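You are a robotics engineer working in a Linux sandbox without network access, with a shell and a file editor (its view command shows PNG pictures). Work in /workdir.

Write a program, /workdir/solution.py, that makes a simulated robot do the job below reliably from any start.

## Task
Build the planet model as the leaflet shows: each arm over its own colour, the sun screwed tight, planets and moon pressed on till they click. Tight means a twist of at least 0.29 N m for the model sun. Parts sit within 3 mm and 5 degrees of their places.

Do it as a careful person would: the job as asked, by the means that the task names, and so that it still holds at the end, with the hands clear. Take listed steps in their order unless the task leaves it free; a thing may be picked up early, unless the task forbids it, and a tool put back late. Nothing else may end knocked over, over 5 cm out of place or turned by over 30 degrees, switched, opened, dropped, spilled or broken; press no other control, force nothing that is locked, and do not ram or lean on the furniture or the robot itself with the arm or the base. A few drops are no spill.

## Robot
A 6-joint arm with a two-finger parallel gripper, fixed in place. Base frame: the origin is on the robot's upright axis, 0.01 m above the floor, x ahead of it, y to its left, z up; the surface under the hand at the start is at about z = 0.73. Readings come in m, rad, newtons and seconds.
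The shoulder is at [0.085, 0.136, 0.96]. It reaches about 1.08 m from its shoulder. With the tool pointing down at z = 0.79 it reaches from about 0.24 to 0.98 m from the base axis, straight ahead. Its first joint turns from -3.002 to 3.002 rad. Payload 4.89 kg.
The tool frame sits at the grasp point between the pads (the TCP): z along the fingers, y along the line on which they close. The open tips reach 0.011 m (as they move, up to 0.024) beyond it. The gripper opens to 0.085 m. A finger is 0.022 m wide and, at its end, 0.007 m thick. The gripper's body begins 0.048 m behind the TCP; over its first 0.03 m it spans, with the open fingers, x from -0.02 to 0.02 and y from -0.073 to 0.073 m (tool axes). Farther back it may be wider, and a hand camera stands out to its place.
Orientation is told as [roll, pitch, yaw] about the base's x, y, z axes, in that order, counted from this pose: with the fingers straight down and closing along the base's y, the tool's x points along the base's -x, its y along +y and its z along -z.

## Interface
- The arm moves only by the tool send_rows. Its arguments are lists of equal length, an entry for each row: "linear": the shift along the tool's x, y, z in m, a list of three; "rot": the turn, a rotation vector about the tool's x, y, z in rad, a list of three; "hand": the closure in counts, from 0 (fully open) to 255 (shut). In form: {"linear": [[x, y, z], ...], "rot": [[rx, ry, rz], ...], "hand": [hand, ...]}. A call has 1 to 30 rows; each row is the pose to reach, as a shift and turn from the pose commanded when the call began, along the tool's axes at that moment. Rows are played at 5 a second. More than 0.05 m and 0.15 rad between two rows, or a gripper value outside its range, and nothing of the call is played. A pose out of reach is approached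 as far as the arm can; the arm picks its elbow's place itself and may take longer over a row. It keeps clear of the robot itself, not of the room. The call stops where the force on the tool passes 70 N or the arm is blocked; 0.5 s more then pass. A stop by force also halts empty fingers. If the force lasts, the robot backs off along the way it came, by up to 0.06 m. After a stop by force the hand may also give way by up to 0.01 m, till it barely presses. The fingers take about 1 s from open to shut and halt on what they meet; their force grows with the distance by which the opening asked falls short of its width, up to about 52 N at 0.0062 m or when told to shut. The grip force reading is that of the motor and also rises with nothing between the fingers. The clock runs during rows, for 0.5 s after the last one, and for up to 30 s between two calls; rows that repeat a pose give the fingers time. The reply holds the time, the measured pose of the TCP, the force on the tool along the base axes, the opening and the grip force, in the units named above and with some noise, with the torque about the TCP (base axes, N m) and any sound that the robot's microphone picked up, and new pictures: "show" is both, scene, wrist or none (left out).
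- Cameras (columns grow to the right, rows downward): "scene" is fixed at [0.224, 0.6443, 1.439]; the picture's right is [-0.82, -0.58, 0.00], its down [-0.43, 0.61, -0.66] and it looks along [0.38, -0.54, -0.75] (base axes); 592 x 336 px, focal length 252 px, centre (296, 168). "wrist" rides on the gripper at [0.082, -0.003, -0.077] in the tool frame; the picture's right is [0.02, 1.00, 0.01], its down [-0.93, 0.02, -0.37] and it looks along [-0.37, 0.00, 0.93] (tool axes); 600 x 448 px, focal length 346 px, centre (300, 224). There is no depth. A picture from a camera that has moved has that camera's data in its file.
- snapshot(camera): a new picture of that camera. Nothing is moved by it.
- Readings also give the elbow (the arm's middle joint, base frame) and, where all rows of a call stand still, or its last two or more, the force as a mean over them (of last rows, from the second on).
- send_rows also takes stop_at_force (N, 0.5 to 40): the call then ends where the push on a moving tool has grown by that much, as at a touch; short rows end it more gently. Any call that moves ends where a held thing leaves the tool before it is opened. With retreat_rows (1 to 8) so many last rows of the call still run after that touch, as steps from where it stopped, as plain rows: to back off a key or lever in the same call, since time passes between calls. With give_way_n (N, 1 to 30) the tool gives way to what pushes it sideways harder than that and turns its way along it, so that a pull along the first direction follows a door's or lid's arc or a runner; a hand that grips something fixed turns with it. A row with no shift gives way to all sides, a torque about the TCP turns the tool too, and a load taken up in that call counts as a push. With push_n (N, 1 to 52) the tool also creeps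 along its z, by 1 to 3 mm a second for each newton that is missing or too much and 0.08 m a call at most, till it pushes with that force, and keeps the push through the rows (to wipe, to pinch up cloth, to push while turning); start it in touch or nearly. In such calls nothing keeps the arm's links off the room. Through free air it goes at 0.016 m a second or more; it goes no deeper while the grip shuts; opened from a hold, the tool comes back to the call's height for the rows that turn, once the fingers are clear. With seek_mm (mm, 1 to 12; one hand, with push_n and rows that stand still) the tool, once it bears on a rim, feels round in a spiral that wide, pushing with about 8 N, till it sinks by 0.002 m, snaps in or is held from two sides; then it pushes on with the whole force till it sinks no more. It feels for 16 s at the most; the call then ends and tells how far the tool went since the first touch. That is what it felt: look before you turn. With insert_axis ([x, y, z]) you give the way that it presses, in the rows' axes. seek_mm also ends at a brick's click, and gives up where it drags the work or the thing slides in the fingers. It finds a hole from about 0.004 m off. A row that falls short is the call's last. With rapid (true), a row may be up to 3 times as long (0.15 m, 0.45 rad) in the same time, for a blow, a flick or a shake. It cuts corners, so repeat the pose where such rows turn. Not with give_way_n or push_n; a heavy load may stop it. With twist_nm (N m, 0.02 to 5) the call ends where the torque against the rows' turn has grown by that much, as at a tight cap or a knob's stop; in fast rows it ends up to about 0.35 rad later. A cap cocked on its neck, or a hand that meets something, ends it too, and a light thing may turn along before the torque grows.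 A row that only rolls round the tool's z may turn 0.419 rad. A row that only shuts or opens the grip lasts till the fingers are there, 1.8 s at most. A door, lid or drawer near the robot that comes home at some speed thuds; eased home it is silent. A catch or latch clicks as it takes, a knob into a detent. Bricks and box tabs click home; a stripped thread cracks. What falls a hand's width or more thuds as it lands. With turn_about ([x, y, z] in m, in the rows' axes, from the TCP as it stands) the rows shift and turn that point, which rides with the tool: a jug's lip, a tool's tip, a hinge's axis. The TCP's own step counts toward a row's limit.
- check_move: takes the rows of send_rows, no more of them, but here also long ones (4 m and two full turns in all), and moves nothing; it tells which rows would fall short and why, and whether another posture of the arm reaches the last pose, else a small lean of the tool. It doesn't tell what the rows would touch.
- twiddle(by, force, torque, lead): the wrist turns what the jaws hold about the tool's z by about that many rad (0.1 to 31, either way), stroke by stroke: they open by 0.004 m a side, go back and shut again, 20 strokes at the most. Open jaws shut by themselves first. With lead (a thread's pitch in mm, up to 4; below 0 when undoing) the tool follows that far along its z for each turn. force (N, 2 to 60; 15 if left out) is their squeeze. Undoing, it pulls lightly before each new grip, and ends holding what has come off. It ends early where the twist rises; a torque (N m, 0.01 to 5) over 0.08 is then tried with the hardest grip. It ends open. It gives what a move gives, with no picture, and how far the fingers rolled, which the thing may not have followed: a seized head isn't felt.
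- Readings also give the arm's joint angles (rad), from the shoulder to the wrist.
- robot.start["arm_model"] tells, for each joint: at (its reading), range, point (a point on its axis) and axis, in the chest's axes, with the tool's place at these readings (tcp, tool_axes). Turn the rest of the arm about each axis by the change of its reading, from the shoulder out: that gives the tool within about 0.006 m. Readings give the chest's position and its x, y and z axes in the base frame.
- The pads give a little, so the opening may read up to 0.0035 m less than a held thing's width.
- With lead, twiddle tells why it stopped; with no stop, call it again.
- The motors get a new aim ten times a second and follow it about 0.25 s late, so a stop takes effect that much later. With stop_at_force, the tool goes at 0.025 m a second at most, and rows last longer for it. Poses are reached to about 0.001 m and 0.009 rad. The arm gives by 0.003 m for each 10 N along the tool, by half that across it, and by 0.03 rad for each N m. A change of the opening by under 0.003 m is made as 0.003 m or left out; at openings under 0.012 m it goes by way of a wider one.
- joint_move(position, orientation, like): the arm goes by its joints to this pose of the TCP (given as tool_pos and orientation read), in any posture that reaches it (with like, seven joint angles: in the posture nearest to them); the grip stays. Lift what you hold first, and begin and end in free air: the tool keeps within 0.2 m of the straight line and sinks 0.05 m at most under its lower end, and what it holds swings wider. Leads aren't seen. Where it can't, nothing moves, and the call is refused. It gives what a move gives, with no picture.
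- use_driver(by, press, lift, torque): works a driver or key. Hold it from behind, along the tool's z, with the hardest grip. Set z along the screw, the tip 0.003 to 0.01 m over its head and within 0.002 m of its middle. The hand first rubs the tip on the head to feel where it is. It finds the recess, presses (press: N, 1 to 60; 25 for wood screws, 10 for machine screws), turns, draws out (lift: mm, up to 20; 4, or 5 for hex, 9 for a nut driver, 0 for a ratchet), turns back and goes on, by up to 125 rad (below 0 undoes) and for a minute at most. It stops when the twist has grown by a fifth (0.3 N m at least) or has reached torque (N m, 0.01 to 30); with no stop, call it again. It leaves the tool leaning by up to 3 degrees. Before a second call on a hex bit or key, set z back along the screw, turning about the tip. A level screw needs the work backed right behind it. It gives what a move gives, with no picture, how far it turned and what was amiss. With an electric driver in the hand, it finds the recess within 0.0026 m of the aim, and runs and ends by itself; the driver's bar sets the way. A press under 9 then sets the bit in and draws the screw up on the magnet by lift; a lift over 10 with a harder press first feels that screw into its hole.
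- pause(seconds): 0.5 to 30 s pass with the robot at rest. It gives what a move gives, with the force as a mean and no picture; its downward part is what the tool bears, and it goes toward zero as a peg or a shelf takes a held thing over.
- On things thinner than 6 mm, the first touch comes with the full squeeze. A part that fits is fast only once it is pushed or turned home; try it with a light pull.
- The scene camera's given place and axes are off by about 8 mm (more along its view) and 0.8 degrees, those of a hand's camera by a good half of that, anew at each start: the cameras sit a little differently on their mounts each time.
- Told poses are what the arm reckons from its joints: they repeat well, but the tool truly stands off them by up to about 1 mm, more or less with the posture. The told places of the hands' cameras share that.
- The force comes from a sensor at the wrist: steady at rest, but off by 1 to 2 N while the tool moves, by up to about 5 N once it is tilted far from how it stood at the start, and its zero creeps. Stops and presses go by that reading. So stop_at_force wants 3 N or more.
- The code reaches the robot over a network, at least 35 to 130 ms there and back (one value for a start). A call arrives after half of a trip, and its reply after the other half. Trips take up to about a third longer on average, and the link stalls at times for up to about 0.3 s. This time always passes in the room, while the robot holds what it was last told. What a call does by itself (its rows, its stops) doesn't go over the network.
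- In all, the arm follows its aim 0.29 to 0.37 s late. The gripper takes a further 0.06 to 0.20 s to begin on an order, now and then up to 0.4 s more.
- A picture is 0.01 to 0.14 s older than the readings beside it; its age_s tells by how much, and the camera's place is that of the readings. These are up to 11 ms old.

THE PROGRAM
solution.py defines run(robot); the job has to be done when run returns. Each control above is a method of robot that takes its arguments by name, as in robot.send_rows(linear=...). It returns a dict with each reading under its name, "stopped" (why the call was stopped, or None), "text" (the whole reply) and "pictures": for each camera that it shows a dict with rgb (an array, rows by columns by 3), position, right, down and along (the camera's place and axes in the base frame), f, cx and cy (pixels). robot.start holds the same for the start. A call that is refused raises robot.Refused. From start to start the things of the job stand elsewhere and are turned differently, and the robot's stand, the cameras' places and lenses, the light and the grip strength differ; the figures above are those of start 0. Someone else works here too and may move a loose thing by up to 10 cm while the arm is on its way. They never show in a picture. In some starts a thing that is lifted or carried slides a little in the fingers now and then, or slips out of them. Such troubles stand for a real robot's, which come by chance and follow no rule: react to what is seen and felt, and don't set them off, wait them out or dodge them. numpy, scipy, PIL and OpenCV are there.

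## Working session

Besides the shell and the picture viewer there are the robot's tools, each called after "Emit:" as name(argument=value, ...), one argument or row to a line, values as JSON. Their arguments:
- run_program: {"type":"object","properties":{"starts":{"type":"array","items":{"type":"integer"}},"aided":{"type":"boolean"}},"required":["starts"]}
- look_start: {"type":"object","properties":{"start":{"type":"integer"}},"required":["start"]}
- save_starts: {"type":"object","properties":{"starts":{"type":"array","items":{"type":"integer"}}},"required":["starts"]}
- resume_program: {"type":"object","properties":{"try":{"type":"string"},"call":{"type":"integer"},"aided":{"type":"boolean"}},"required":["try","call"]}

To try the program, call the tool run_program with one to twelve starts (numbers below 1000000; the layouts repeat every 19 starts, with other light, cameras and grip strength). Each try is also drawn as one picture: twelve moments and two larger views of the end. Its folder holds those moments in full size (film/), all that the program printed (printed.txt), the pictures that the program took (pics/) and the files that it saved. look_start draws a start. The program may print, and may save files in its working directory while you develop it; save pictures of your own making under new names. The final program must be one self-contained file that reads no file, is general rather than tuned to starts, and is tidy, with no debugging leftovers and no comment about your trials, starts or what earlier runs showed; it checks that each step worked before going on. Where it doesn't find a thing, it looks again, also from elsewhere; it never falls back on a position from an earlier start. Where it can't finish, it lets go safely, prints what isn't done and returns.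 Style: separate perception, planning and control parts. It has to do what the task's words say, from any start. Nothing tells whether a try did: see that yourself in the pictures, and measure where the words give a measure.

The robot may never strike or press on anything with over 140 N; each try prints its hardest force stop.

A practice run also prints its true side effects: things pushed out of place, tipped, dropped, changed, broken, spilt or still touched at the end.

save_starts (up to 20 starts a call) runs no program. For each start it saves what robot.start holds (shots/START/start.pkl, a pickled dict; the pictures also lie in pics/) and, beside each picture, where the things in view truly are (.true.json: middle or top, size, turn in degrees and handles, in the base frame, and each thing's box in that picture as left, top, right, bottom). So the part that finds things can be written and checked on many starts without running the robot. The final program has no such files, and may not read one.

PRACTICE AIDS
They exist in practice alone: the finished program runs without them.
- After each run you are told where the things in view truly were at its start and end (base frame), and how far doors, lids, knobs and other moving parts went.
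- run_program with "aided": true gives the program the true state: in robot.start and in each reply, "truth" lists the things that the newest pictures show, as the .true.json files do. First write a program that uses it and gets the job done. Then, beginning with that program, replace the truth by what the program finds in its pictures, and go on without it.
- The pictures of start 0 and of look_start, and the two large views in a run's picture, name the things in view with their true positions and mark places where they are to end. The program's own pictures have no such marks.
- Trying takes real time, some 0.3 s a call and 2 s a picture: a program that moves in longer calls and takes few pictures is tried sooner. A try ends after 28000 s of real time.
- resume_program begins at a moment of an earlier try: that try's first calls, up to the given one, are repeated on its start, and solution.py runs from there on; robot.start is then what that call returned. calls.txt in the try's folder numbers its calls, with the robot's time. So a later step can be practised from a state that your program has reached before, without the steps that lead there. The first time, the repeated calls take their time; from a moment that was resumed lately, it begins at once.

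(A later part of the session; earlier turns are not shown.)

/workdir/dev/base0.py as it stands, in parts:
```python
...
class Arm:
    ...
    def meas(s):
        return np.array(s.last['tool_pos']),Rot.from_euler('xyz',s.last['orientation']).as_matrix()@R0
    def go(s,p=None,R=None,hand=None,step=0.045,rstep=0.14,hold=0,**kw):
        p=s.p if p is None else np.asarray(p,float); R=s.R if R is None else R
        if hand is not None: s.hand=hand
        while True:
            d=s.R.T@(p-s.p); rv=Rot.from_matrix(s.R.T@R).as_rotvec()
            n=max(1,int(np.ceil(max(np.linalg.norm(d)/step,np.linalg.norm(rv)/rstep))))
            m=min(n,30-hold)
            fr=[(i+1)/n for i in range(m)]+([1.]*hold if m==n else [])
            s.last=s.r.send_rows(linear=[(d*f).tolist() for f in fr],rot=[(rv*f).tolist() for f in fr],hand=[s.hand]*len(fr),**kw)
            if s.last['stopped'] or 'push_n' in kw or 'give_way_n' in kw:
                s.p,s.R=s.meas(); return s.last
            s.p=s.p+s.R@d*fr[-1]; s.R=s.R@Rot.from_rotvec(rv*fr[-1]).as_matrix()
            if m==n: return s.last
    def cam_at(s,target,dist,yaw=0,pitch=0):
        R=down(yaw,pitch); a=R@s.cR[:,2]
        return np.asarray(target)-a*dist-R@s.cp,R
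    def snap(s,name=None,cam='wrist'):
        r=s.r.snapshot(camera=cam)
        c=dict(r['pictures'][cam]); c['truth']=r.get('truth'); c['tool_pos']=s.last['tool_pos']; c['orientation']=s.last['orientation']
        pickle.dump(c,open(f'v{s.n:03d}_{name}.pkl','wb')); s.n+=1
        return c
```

View /workdir/tmp/a.png

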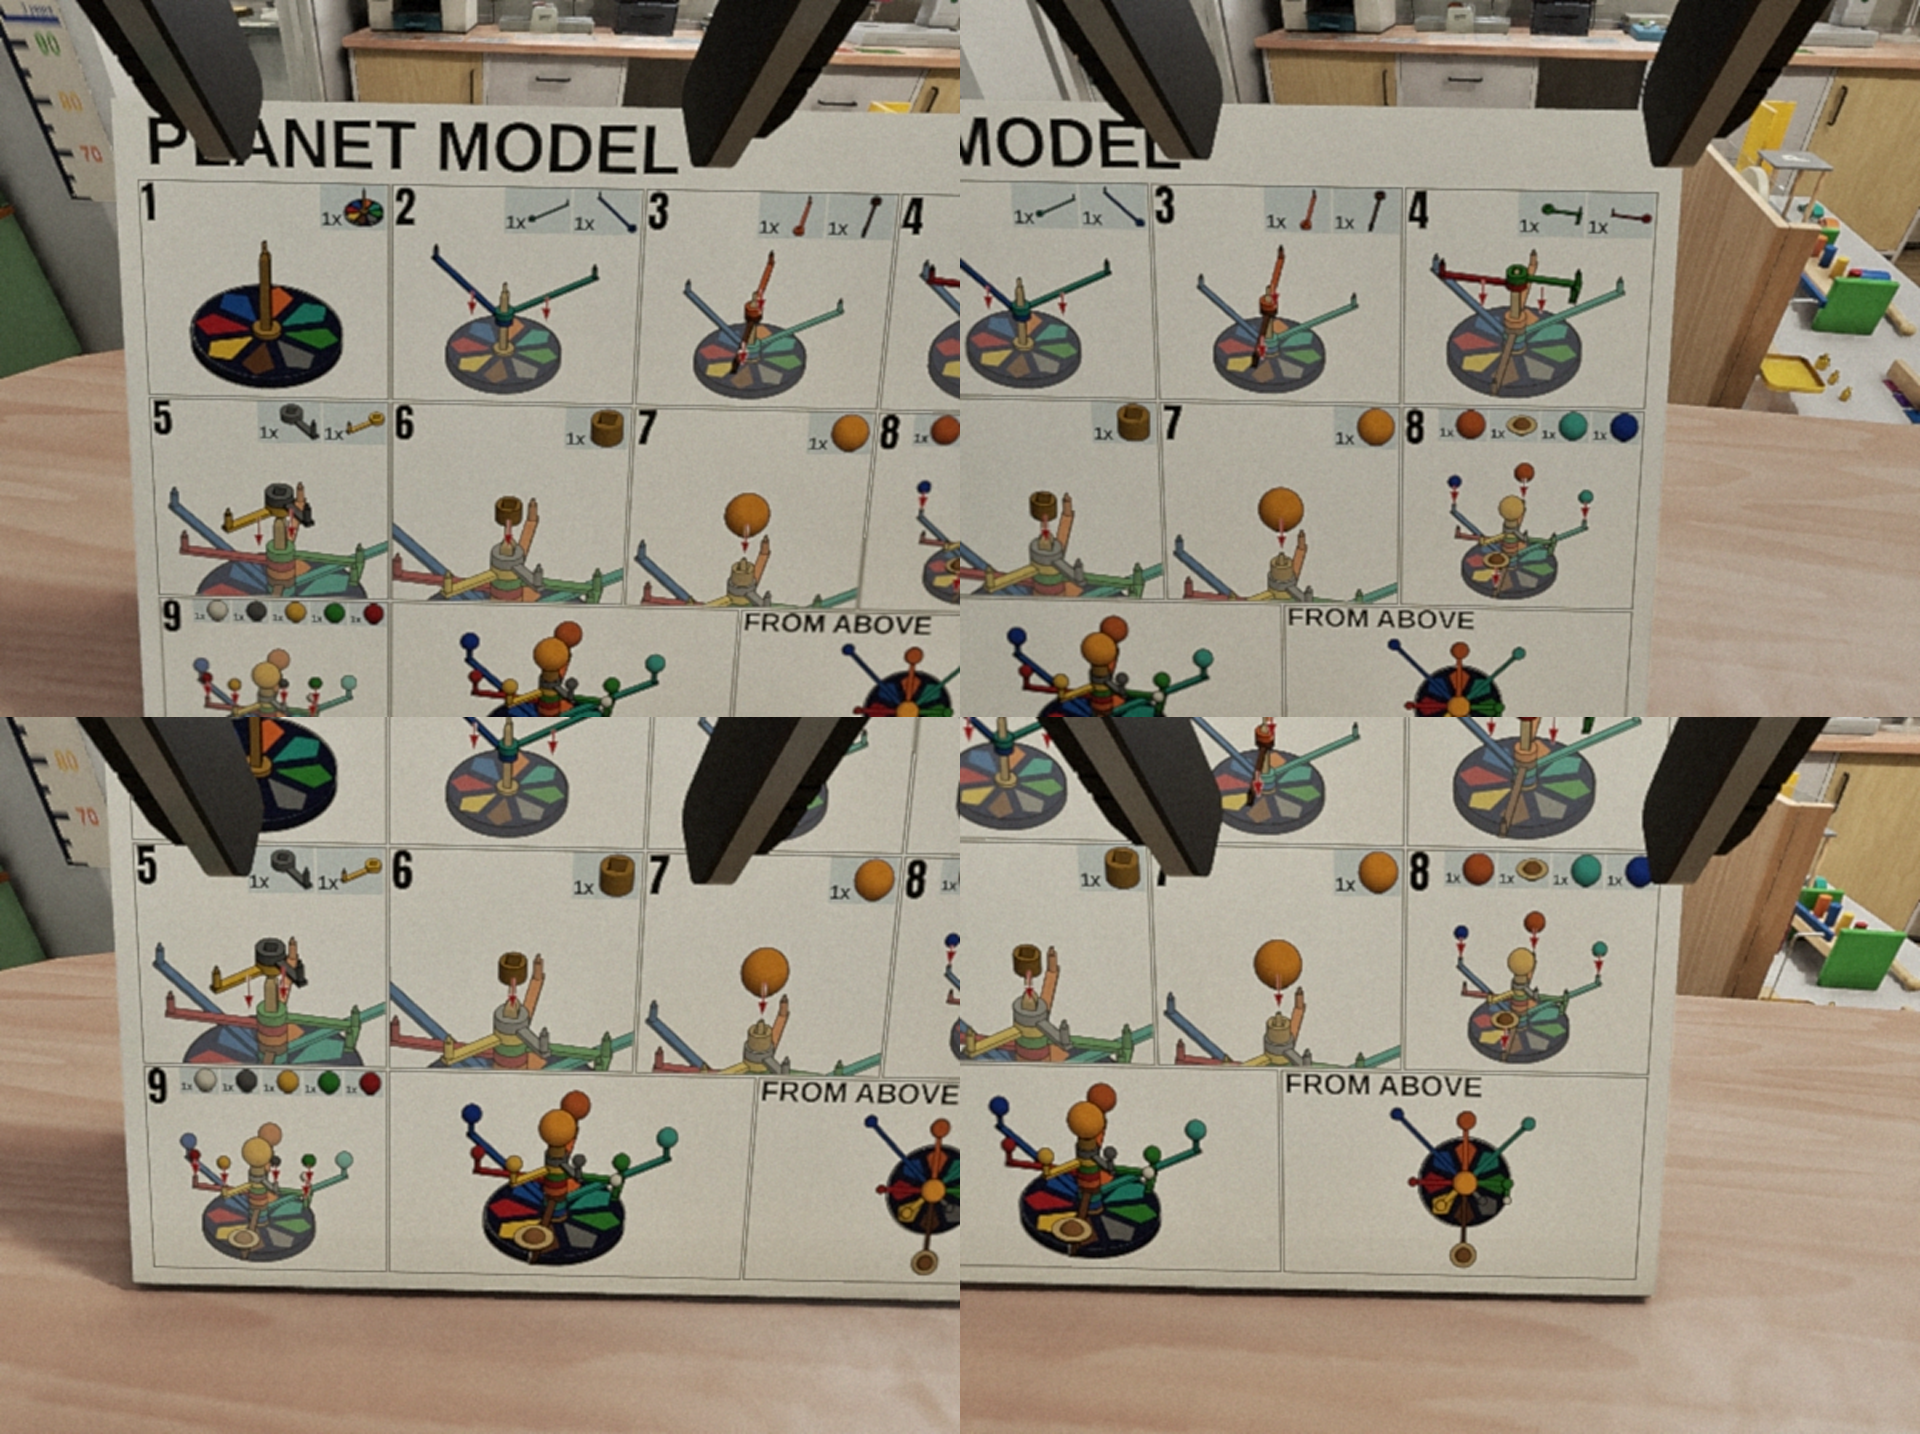

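View /workdir/tmp/b.png

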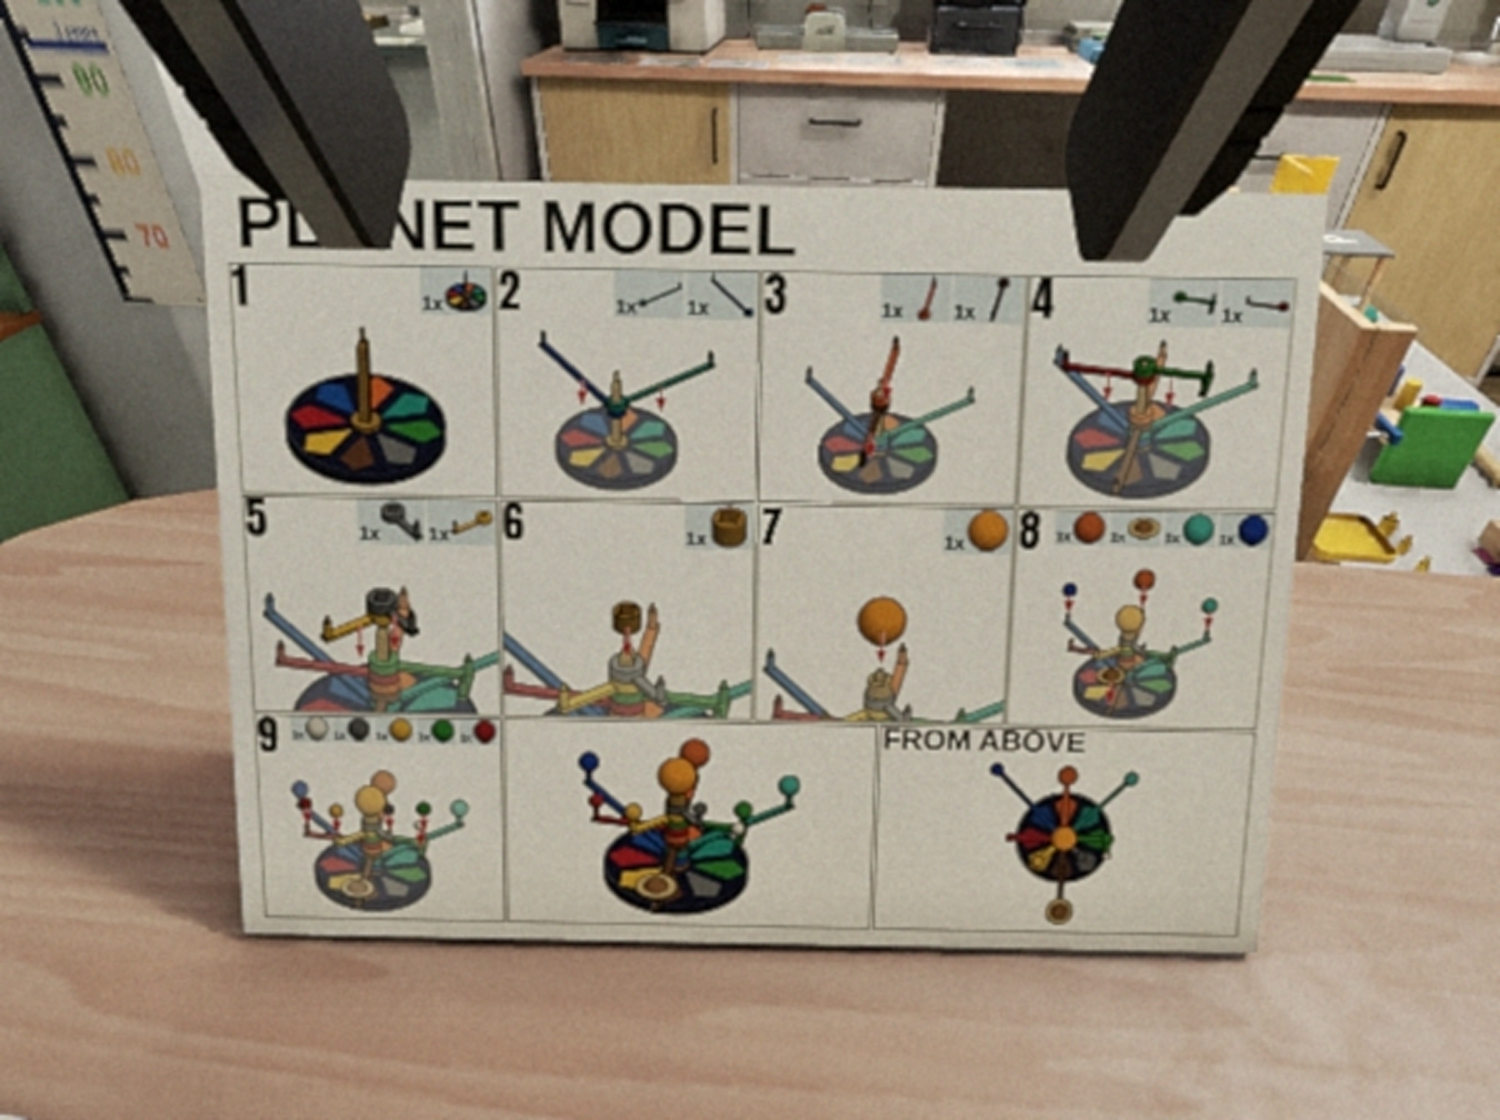

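```bash
cd /workdir && cat > dev/e1.py <<'E'
def run(robot):
    a=Arm(robot)
    def look(name,t,d,yaw,pitch,zsafe=0.95):
        p,R=a.cam_at(t,d,yaw,pitch)
        if a.p[2]<zsafe: a.go([a.p[0],a.p[1],zsafe])
        a.go([p[0],p[1],max(zsafe,p[2])],R)
        r=a.go(p,R); print(name,p,r['tool_pos'],r['stopped']); return a.snap(name)
    look('post',[0.684,0.265,0.86],0.2,0,-0.8,1.0)
    look('post',[0.684,0.265,0.86],0.2,0.7,-0.8,1.0)
    look('post',[0.684,0.265,0.88],0.15,0.7,-0.8,1.0)
    look('posttop',[0.684,0.265,0.889],0.13,0.0,0.38,1.0)
    look('green',[0.639,0.046,0.75],0.15,0.0,0.38)
    look('green',[0.639,0.046,0.75],0.16,1.57,-0.4)
    look('arms',[0.7,0.57,0.75],0.2,0.0,0.38)
    look('sun',[0.551,-0.135,0.762],0.17,0.0,-0.8,0.85)
    look('saturn',[0.675,-0.074,0.762],0.17,0.0,-0.6,0.85)
    look('nept',[0.838,-0.039,0.76],0.16,0.0,-0.6,0.85)
    look('sleeve',[0.53,0.24,0.75],0.16,0.0,-0.1,0.95)
    a.go(a.p+[0,0,0.1])
E
cat dev/base0.py dev/e1.py > solution.py
cat > dev/mont.py <<'E'
import sys,cv2,numpy as np,glob,pickle
def load(f):
    if f.endswith('.pkl'): return pickle.load(open(f,'rb'))['rgb'][:,:,::-1].copy()
    return cv2.imread(f)
def mont(ims,cols,out,s=1):
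    ims=[cv2.resize(i,None,fx=s,fy=s,interpolation=cv2.INTER_CUBIC if s>=1 else cv2.INTER_AREA) for i in ims]
    h=max(i.shape[0] for i in ims); w=max(i.shape[1] for i in ims)
    ims=[cv2.copyMakeBorder(i,0,h-i.shape[0],0,w-i.shape[1],cv2.BORDER_CONSTANT) for i in ims]
    while len(ims)%cols: ims.append(np.zeros_like(ims[0]))
    cv2.imwrite(out,np.vstack([np.hstack(ims[i:i+cols]) for i in range(0,len(ims),cols)]))
if __name__=='__main__':
    mont([load(f) for f in sys.argv[4:]],int(sys.argv[2]),sys.argv[1],float(sys.argv[3]))
E
```

```text
(no output)
```

Emit:
run_program(
  starts=[0],
  aided=true,
)

```text
start 0: the program ran to its end; ended at 53 s after 44 calls; force stops 0; side effects: none; picture: runs/005_start0/film.png
truly, at the start (base frame, m): planet stand middle [0.684, 0.265, 0.814], turned -140.0 degrees; planet arm middle [0.754, 0.571, 0.753], turned 88.0 degrees; planet arm middle [0.868, 0.542, 0.753], turned -83.0 degrees; planet arm middle [0.797, 0.581, 0.753], turned 97.0 degrees; planet arm middle [0.676, 0.568, 0.753], turned 105.0 degrees; planet arm middle [0.617, 0.588, 0.753], turned 74.0 degrees; planet arm middle [0.639, 0.046, 0.753], turned -174.0 degrees; planet arm middle [0.562, 0.674, 0.753], turned 1.0 degrees; planet arm middle [0.515, 0.206, 0.744], turned 113.0 degrees; brass sleeve middle [0.542, 0.273, 0.748], turned -33.0 degrees; planet neptune middle [0.838, -0.039, 0.76], turned -90.0 degrees; planet uranus middle [0.829, -0.132, 0.753], turned 93.0 degrees; planet saturn middle [0.675, -0.074, 0.755], turned 154.0 degrees; planet jupiter middle [0.558, 0.083, 0.758], turned -77.0 degrees; planet mars middle [0.665, -0.136, 0.748], turned -13.0 degrees; planet earth middle [0.9, 0.095, 0.742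], turned -103.0 degrees
truly, at the end (base frame, m): planet stand middle [0.658, 0.229, 0.814], turned -143.0 degrees; planet arm middle [0.754, 0.571, 0.753], turned 88.0 degrees; planet arm middle [0.867, 0.542, 0.753], turned -83.0 degrees; planet arm middle [0.797, 0.581, 0.753], turned 97.0 degrees; planet arm middle [0.676, 0.568, 0.753], turned 105.0 degrees; planet arm middle [0.617, 0.588, 0.753], turned 74.0 degrees; planet arm middle [0.639, 0.046, 0.753], turned -174.0 degrees; planet arm middle [0.562, 0.674, 0.753], turned 1.0 degrees; planet arm middle [0.515, 0.206, 0.744], turned 113.0 degrees; brass sleeve middle [0.542, 0.273, 0.748], turned -33.0 degrees; planet neptune middle [0.838, -0.039, 0.76], turned -90.0 degrees; planet saturn middle [0.675, -0.074, 0.755], turned 154.0 degrees; planet jupiter middle [0.557, 0.083, 0.758], turned -77.0 degrees; planet earth middle [0.9, 0.095, 0.742], turned -103.0 degrees; model sun middle [0.551, -0.135, 0.762], turned -24.0 degrees; planet kit board middle [0.712, 0.254, 0.741], turned -90.0 degrees
post [0.6126 0.2686 0.9416] [0.6122, 0.2689, 0.9418] None
post [0.627  0.2217 0.9416] [0.6274, 0.2221, 0.9412] None
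post [0.6623 0.2515 0.9424] [0.6624, 0.2517, 0.9427] None
posttop [0.7321 0.2687 0.9161] [0.732, 0.2691, 0.9157] None
green [0.6871 0.0497 0.7971] [0.6875, 0.0495, 0.7971] None
green [0.6353 0.0401 0.8244] [0.6357, 0.0403, 0.8241] None
arms [0.7482 0.5736 0.8471] [0.7384, 0.5036, 0.8474] None
sun [ 0.5073 -0.1314  0.8321] [0.6658, -0.2321, 0.7516] None
saturn [ 0.6461 -0.0704  0.8394] [0.786, -0.1429, 0.7763] None
nept [ 0.8174 -0.0353  0.8318] [0.9448, -0.0719, 0.79] None
sleeve [0.5463 0.2437 0.8229] [0.6191, 0.1411, 0.7756] None
```

```bash
cd /workdir && python3 - <<'E'
s=open('dev/base0.py').read()
s=s.replace("            if m==n: return s.last","""            mp,mR=s.meas()
            if np.linalg.norm(mp-s.p)>0.004 or Rot.from_matrix(mR.T@s.R).magnitude()>0.03:
                print('SHORT',s.p,s.last['text']); s.p,s.R=mp,mR; return s.last
            if m==n: return s.last""")
open('dev/base0.py','w').write(s)
E
cat dev/base0.py dev/e1.py > solution.py; python3 dev/mont.py tmp/a.png 3 1 runs/005_start0/v00[0-6]*.pkl
```

```text
(no output)
```

View /workdir/tmp/a.png

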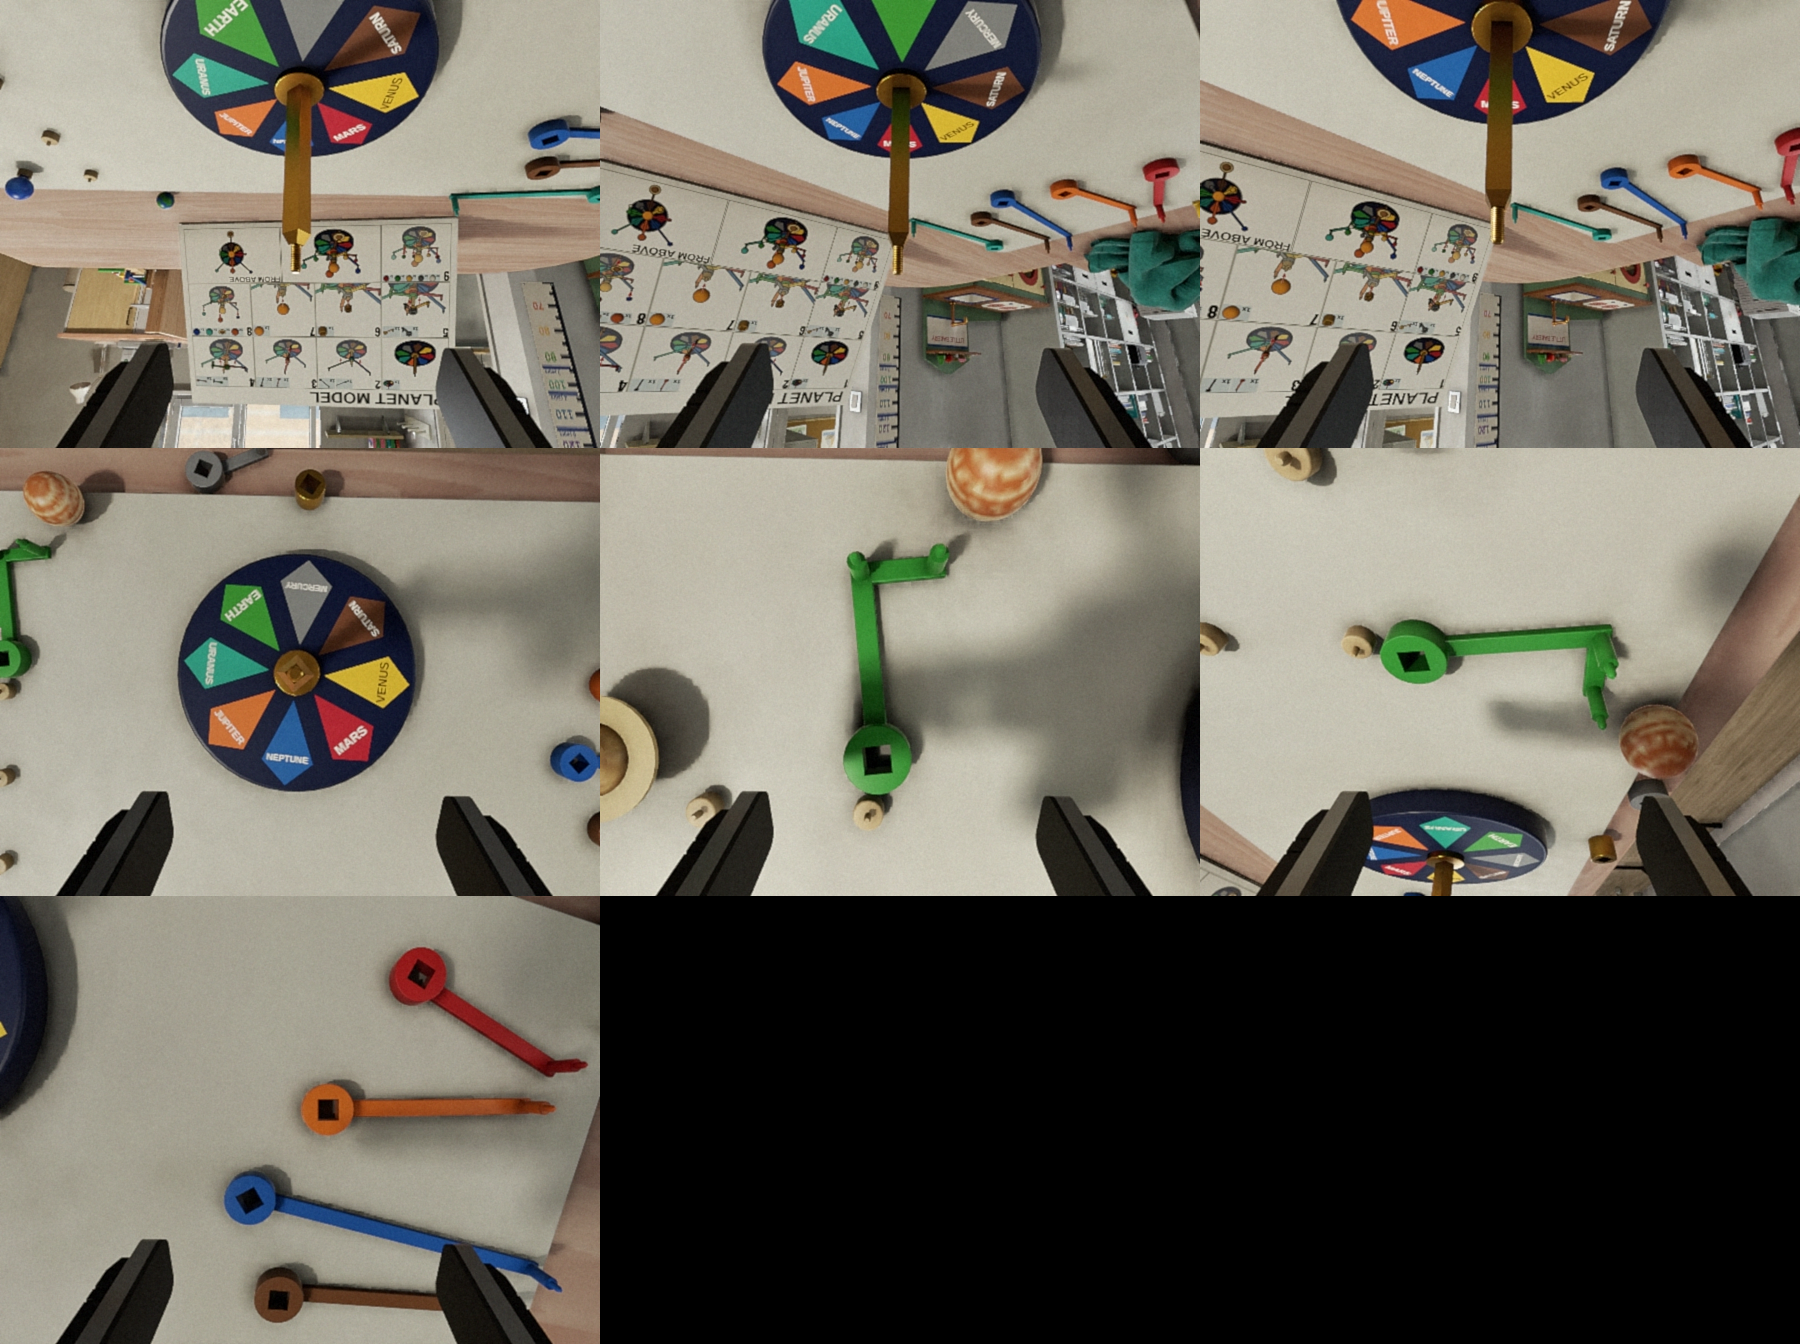

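Emit:
run_program(
  starts=[0],
  aided=true,
)

```text
start 0: the program ran to its end; ended at 53 s after 43 calls; force stops 0; side effects: none; picture: runs/006_start0/film.png
truly, at the start (base frame, m): planet stand middle [0.684, 0.265, 0.814], turned -140.0 degrees; planet arm middle [0.754, 0.571, 0.753], turned 88.0 degrees; planet arm middle [0.868, 0.542, 0.753], turned -83.0 degrees; planet arm middle [0.797, 0.581, 0.753], turned 97.0 degrees; planet arm middle [0.676, 0.568, 0.753], turned 105.0 degrees; planet arm middle [0.617, 0.588, 0.753], turned 74.0 degrees; planet arm middle [0.639, 0.046, 0.753], turned -174.0 degrees; planet arm middle [0.562, 0.674, 0.753], turned 1.0 degrees; planet arm middle [0.515, 0.206, 0.744], turned 113.0 degrees; brass sleeve middle [0.542, 0.273, 0.748], turned -33.0 degrees; planet neptune middle [0.838, -0.039, 0.76], turned -90.0 degrees; planet uranus middle [0.829, -0.132, 0.753], turned 93.0 degrees; planet saturn middle [0.675, -0.074, 0.755], turned 154.0 degrees; planet jupiter middle [0.558, 0.083, 0.758], turned -77.0 degrees; planet mars middle [0.665, -0.136, 0.748], turned -13.0 degrees; planet earth middle [0.9, 0.095, 0.742], turned -103.0 degrees
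truly, at the end (base frame, m): planet stand middle [0.684, 0.265, 0.814], turned -140.0 degrees; planet arm middle [0.754, 0.571, 0.753], turned 88.0 degrees; planet arm middle [0.868, 0.542, 0.753], turned -83.0 degrees; planet arm middle [0.797, 0.581, 0.753], turned 97.0 degrees; planet arm middle [0.676, 0.568, 0.753], turned 105.0 degrees; planet arm middle [0.617, 0.588, 0.753], turned 74.0 degrees; planet arm middle [0.639, 0.046, 0.753], turned -174.0 degrees; planet arm middle [0.562, 0.674, 0.753], turned 1.0 degrees; planet arm middle [0.515, 0.206, 0.744], turned 113.0 degrees; brass sleeve middle [0.542, 0.273, 0.748], turned -33.0 degrees; planet neptune middle [0.838, -0.039, 0.76], turned -90.0 degrees; planet saturn middle [0.675, -0.074, 0.755], turned 154.0 degrees; planet jupiter middle [0.558, 0.083, 0.758], turned -77.0 degrees; planet earth middle [0.9, 0.095, 0.742], turned -103.0 degrees; model sun middle [0.551, -0.135, 0.762], turned -24.0 degrees; planet kit board middle [0.712, 0.254, 0.741], turned -90.0 degrees
post [0.6126 0.2686 0.9416] [0.6123, 0.269, 0.9417] None
post [0.627  0.2217 0.9416] [0.6274, 0.222, 0.9413] None
post [0.6623 0.2515 0.9424] [0.6624, 0.2521, 0.9429] None
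posttop [0.7321 0.2687 0.9161] [0.7318, 0.2692, 0.9157] None
green [0.6871 0.0497 0.7971] [0.687, 0.0498, 0.7971] None
green [0.6353 0.0401 0.8244] [0.6347, 0.0405, 0.8245] None
SHORT [0.7482 0.5736 0.95  ] time: 32.5
tool_pos: [0.7296, 0.4928, 0.9504]
orientation: [0.084, 0.272, 0.251]
wrist_force: [-1.4, -0.7, -1.1]
ft_torque: [0.07, -0.15, -0.04]
grip_width: 0.085
finger_force: 0.0
joint angles: [0.433, 1.237, 0.0, 0.052, 1.037, 1.438, 0.176]
elbow: [0.421, 0.1751, 1.099]
out of reach, approached as far as the arm can: row 12 (row 12: joint 3 at its end (1 is at the shoulder); short by 0.041 m and 0.122 rad)
joints allow a turn about the tool's z of: [2.793, -3.142]
chest position: [0.0, 0.0001, 0.96]
chest axes: [[1.0, 0.0001, 0.0], [-0.0001, 1.0, 0.0], [0.0, 0.0, 1.0]]
SHORT [0.7482 0.5736 0.8471] time: 33.5
tool_pos: [0.729, 0.498, 0.9408]
orientation: [0.084, 0.274, 0.234]
wrist_force: [-0.8, -1.1, -1.5]
ft_torque: [0.14, -0.08, -0.03]
grip_width: 0.085
finger_force: 0.0
joint angles: [0.438, 1.218, 0.0, 0.117, 1.084, 1.433, 0.197]
elbow: [0.418, 0.1759, 1.1071]
out of reach, approached as far as the arm can: row 1 (row 1: joint 3 at its end (1 is at the shoulder); short by 0.034 m and 0.07 rad)
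joints allow a turn about the tool's z of: [2.793, -3.142]
chest position: [0.0, 0.0001, 0.96]
chest axes: [[1.0, 0.0, 0.0], [0.0, 1.0, 0.0], [0.0, 0.0, 1.0]]
arms [0.7482 0.5736 0.8471] [0.729, 0.498, 0.9408] None
sun [ 0.5073 -0.1314  0.8321] [0.5062, -0.1311, 0.8346] None
saturn [ 0.6461 -0.0704  0.8394] [0.6455, -0.07, 0.8407] None
nept [ 0.8174 -0.0353  0.8318] [0.8163, -0.0355, 0.8329] None
sleeve [0.5463 0.2437 0.8229] [0.5471, 0.244, 0.8241] None
```

```bash
cd /workdir && python3 dev/mont.py tmp/a.png 2 1.6 runs/006_start0/v00[7-9]*.pkl runs/006_start0/v010*.pkl; python3 - <<'E'
import sys; sys.path.insert(0,'dev')
from mont import *
a=load('runs/006_start0/v002_post.pkl'); b=load('runs/006_start0/v000_post.pkl'); c=load('runs/006_start0/v003_posttop.pkl'); d=load('runs/006_start0/v004_green.pkl'); e=load('runs/006_start0/v005_green.pkl')
mont([a[150:260,245:355],b[190:300,245:355],c[170:280,245:355],d[260:370,225:335],e[170:280,345:455],e[140:250,135:245]],3,'tmp/b.png',5)
E
```

```text
(no output)
```

View /workdir/tmp/a.png

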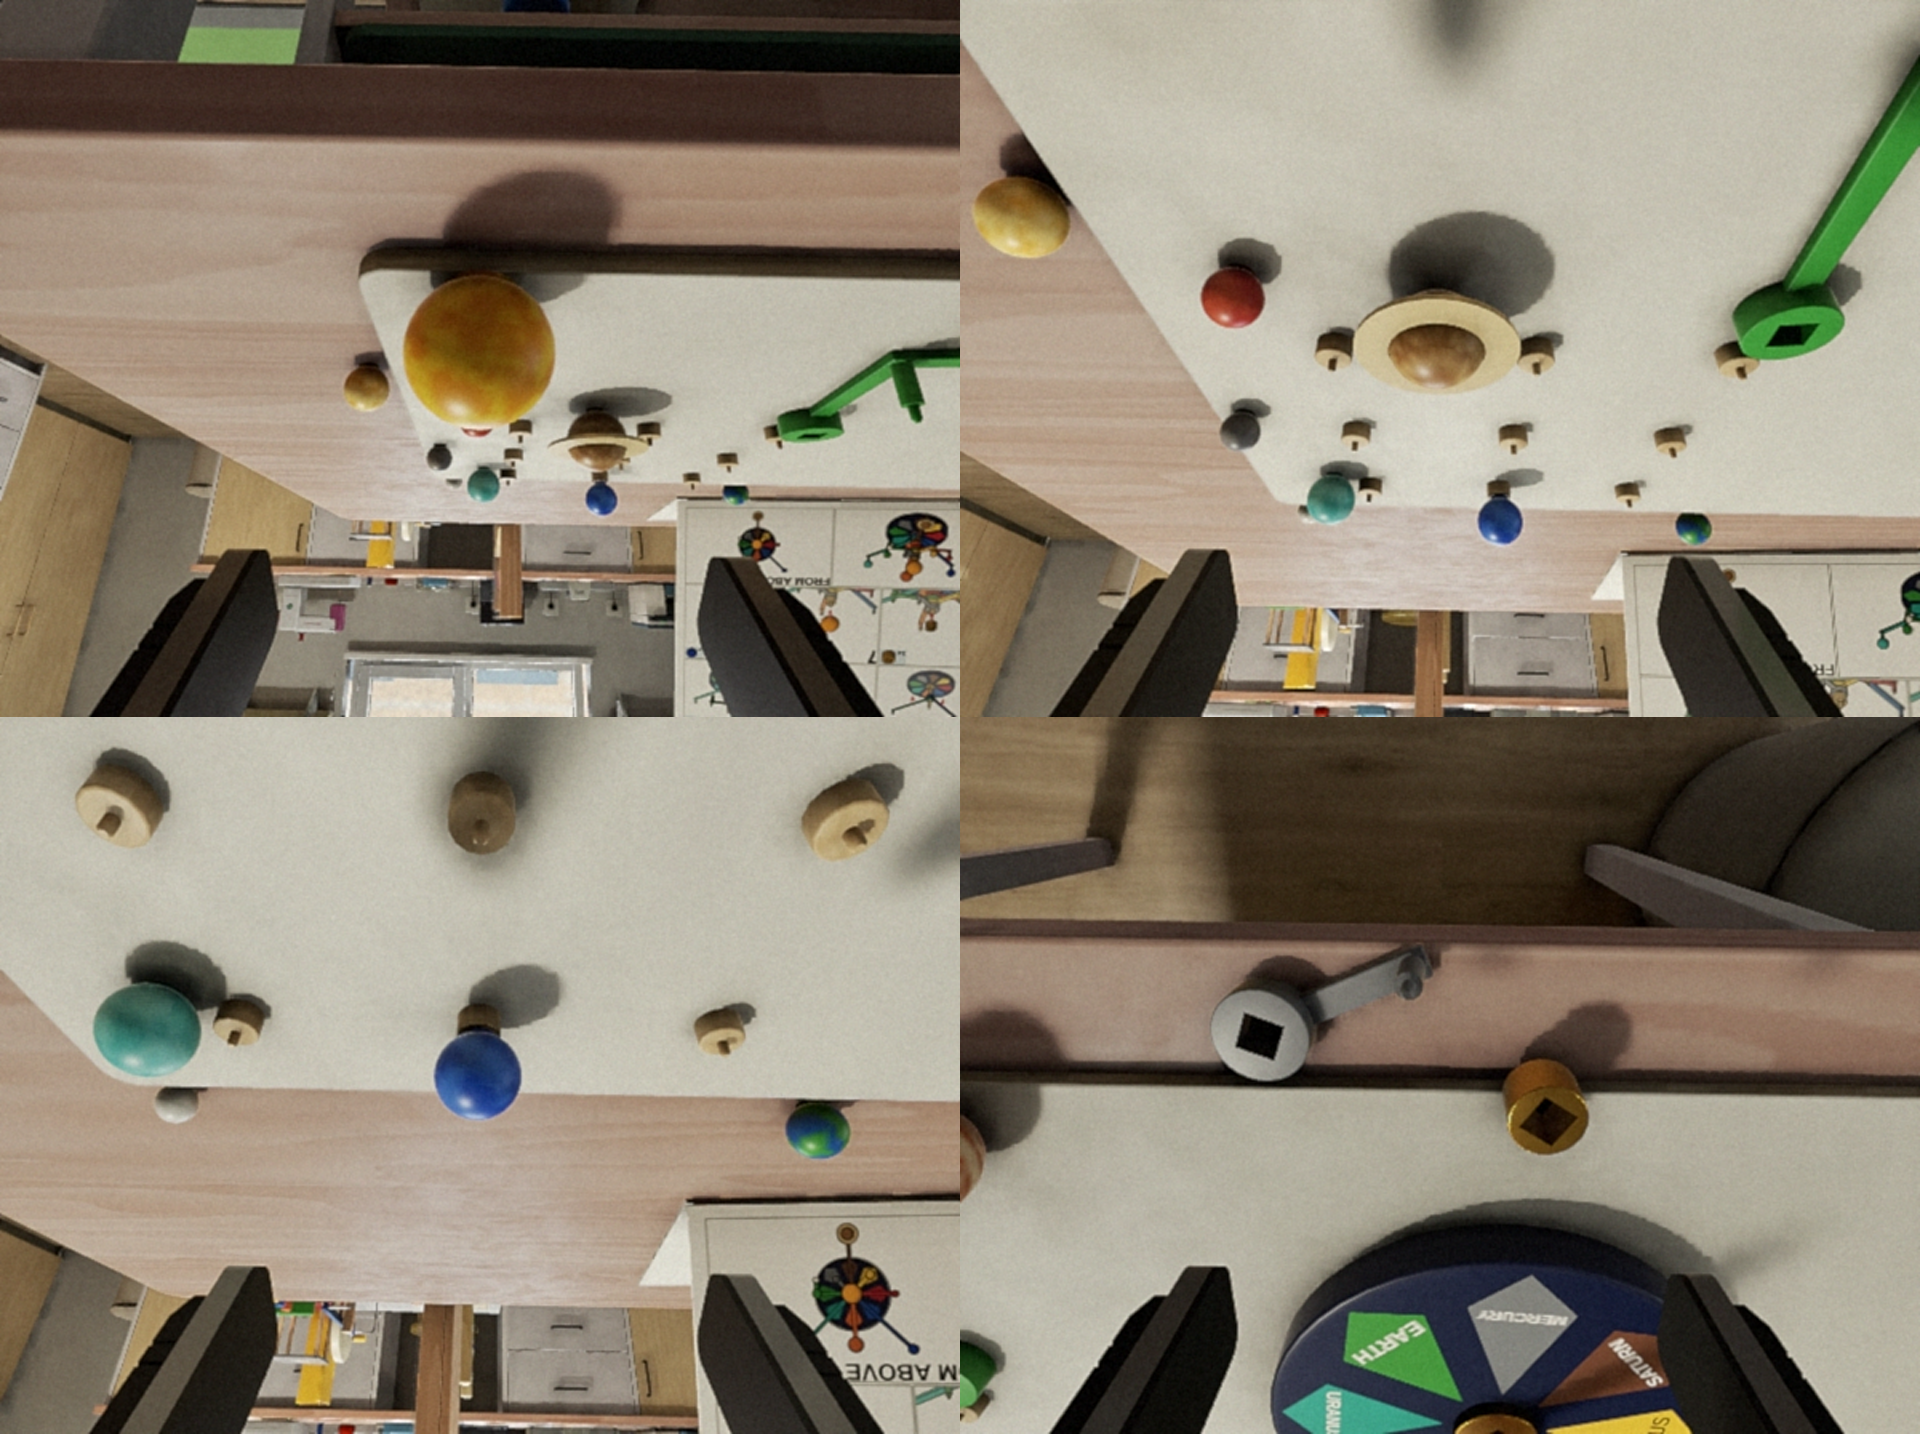

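View /workdir/tmp/b.png

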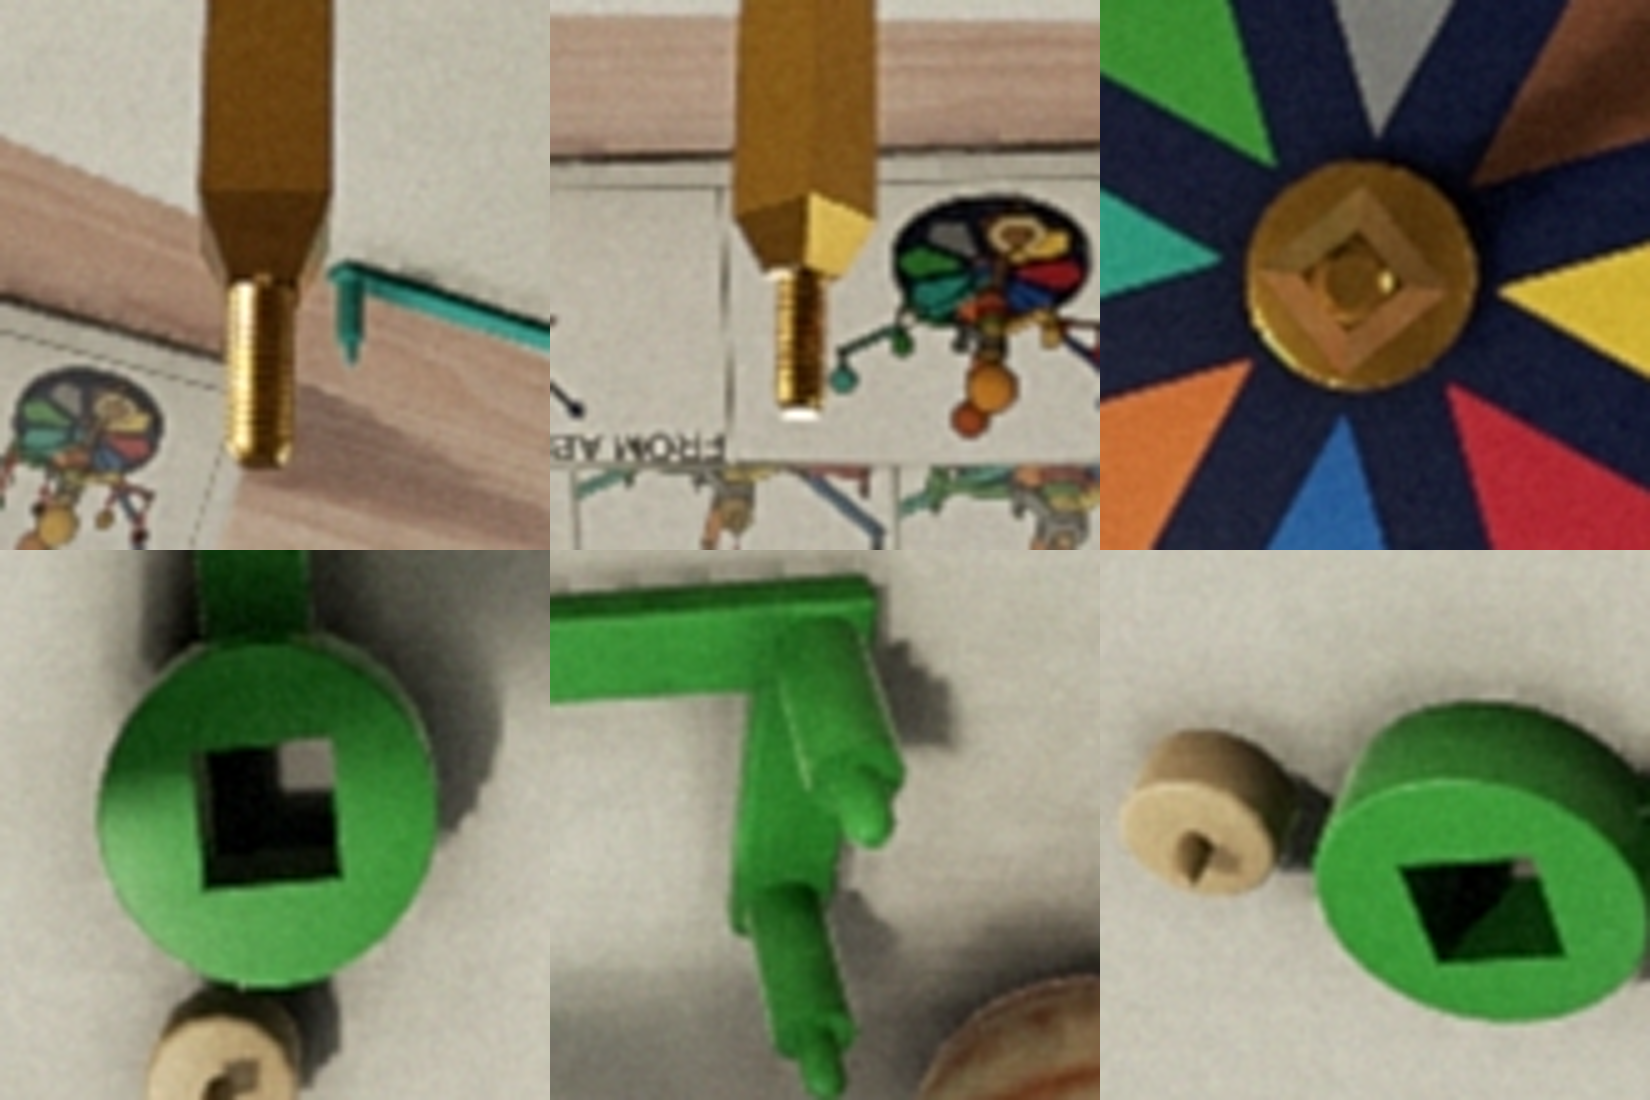

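Emit:
save_starts(
  starts=[19,20,21,22,23,24,25,26,27,28,29,30,31,32,33,34,35,36,37,38],
)

```text
shots/19: start.pkl, pics/000_scene.true.json, pics/000_wrist.true.json
shots/20: start.pkl, pics/000_scene.true.json, pics/000_wrist.true.json
shots/21: start.pkl, pics/000_scene.true.json, pics/000_wrist.true.json
shots/22: start.pkl, pics/000_scene.true.json, pics/000_wrist.true.json
shots/23: start.pkl, pics/000_scene.true.json, pics/000_wrist.true.json
shots/24: start.pkl, pics/000_scene.true.json, pics/000_wrist.true.json
shots/25: start.pkl, pics/000_scene.true.json, pics/000_wrist.true.json
shots/26: start.pkl, pics/000_scene.true.json, pics/000_wrist.true.json
shots/27: start.pkl, pics/000_scene.true.json, pics/000_wrist.true.json
shots/28: start.pkl, pics/000_scene.true.json, pics/000_wrist.true.json
shots/29: start.pkl, pics/000_scene.true.json, pics/000_wrist.true.json
shots/30: start.pkl, pics/000_scene.true.json, pics/000_wrist.true.json
shots/31: start.pkl, pics/000_scene.true.json, pics/000_wrist.true.json
shots/32: start.pkl, pics/000_scene.true.json, pics/000_wrist.true.json
shots/33: start.pkl, pics/000_scene.true.json, pics/000_wrist.true.json
shots/34: start.pkl, pics/000_scene.true.json, pics/000_wrist.true.json
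shots/35: start.pkl, pics/000_scene.true.json, pics/000_wrist.true.json
shots/36: start.pkl, pics/000_scene.true.json, pics/000_wrist.true.json
shots/37: start.pkl, pics/000_scene.true.json, pics/000_wrist.true.json
shots/38: start.pkl, pics/000_scene.true.json, pics/000_wrist.true.json
```

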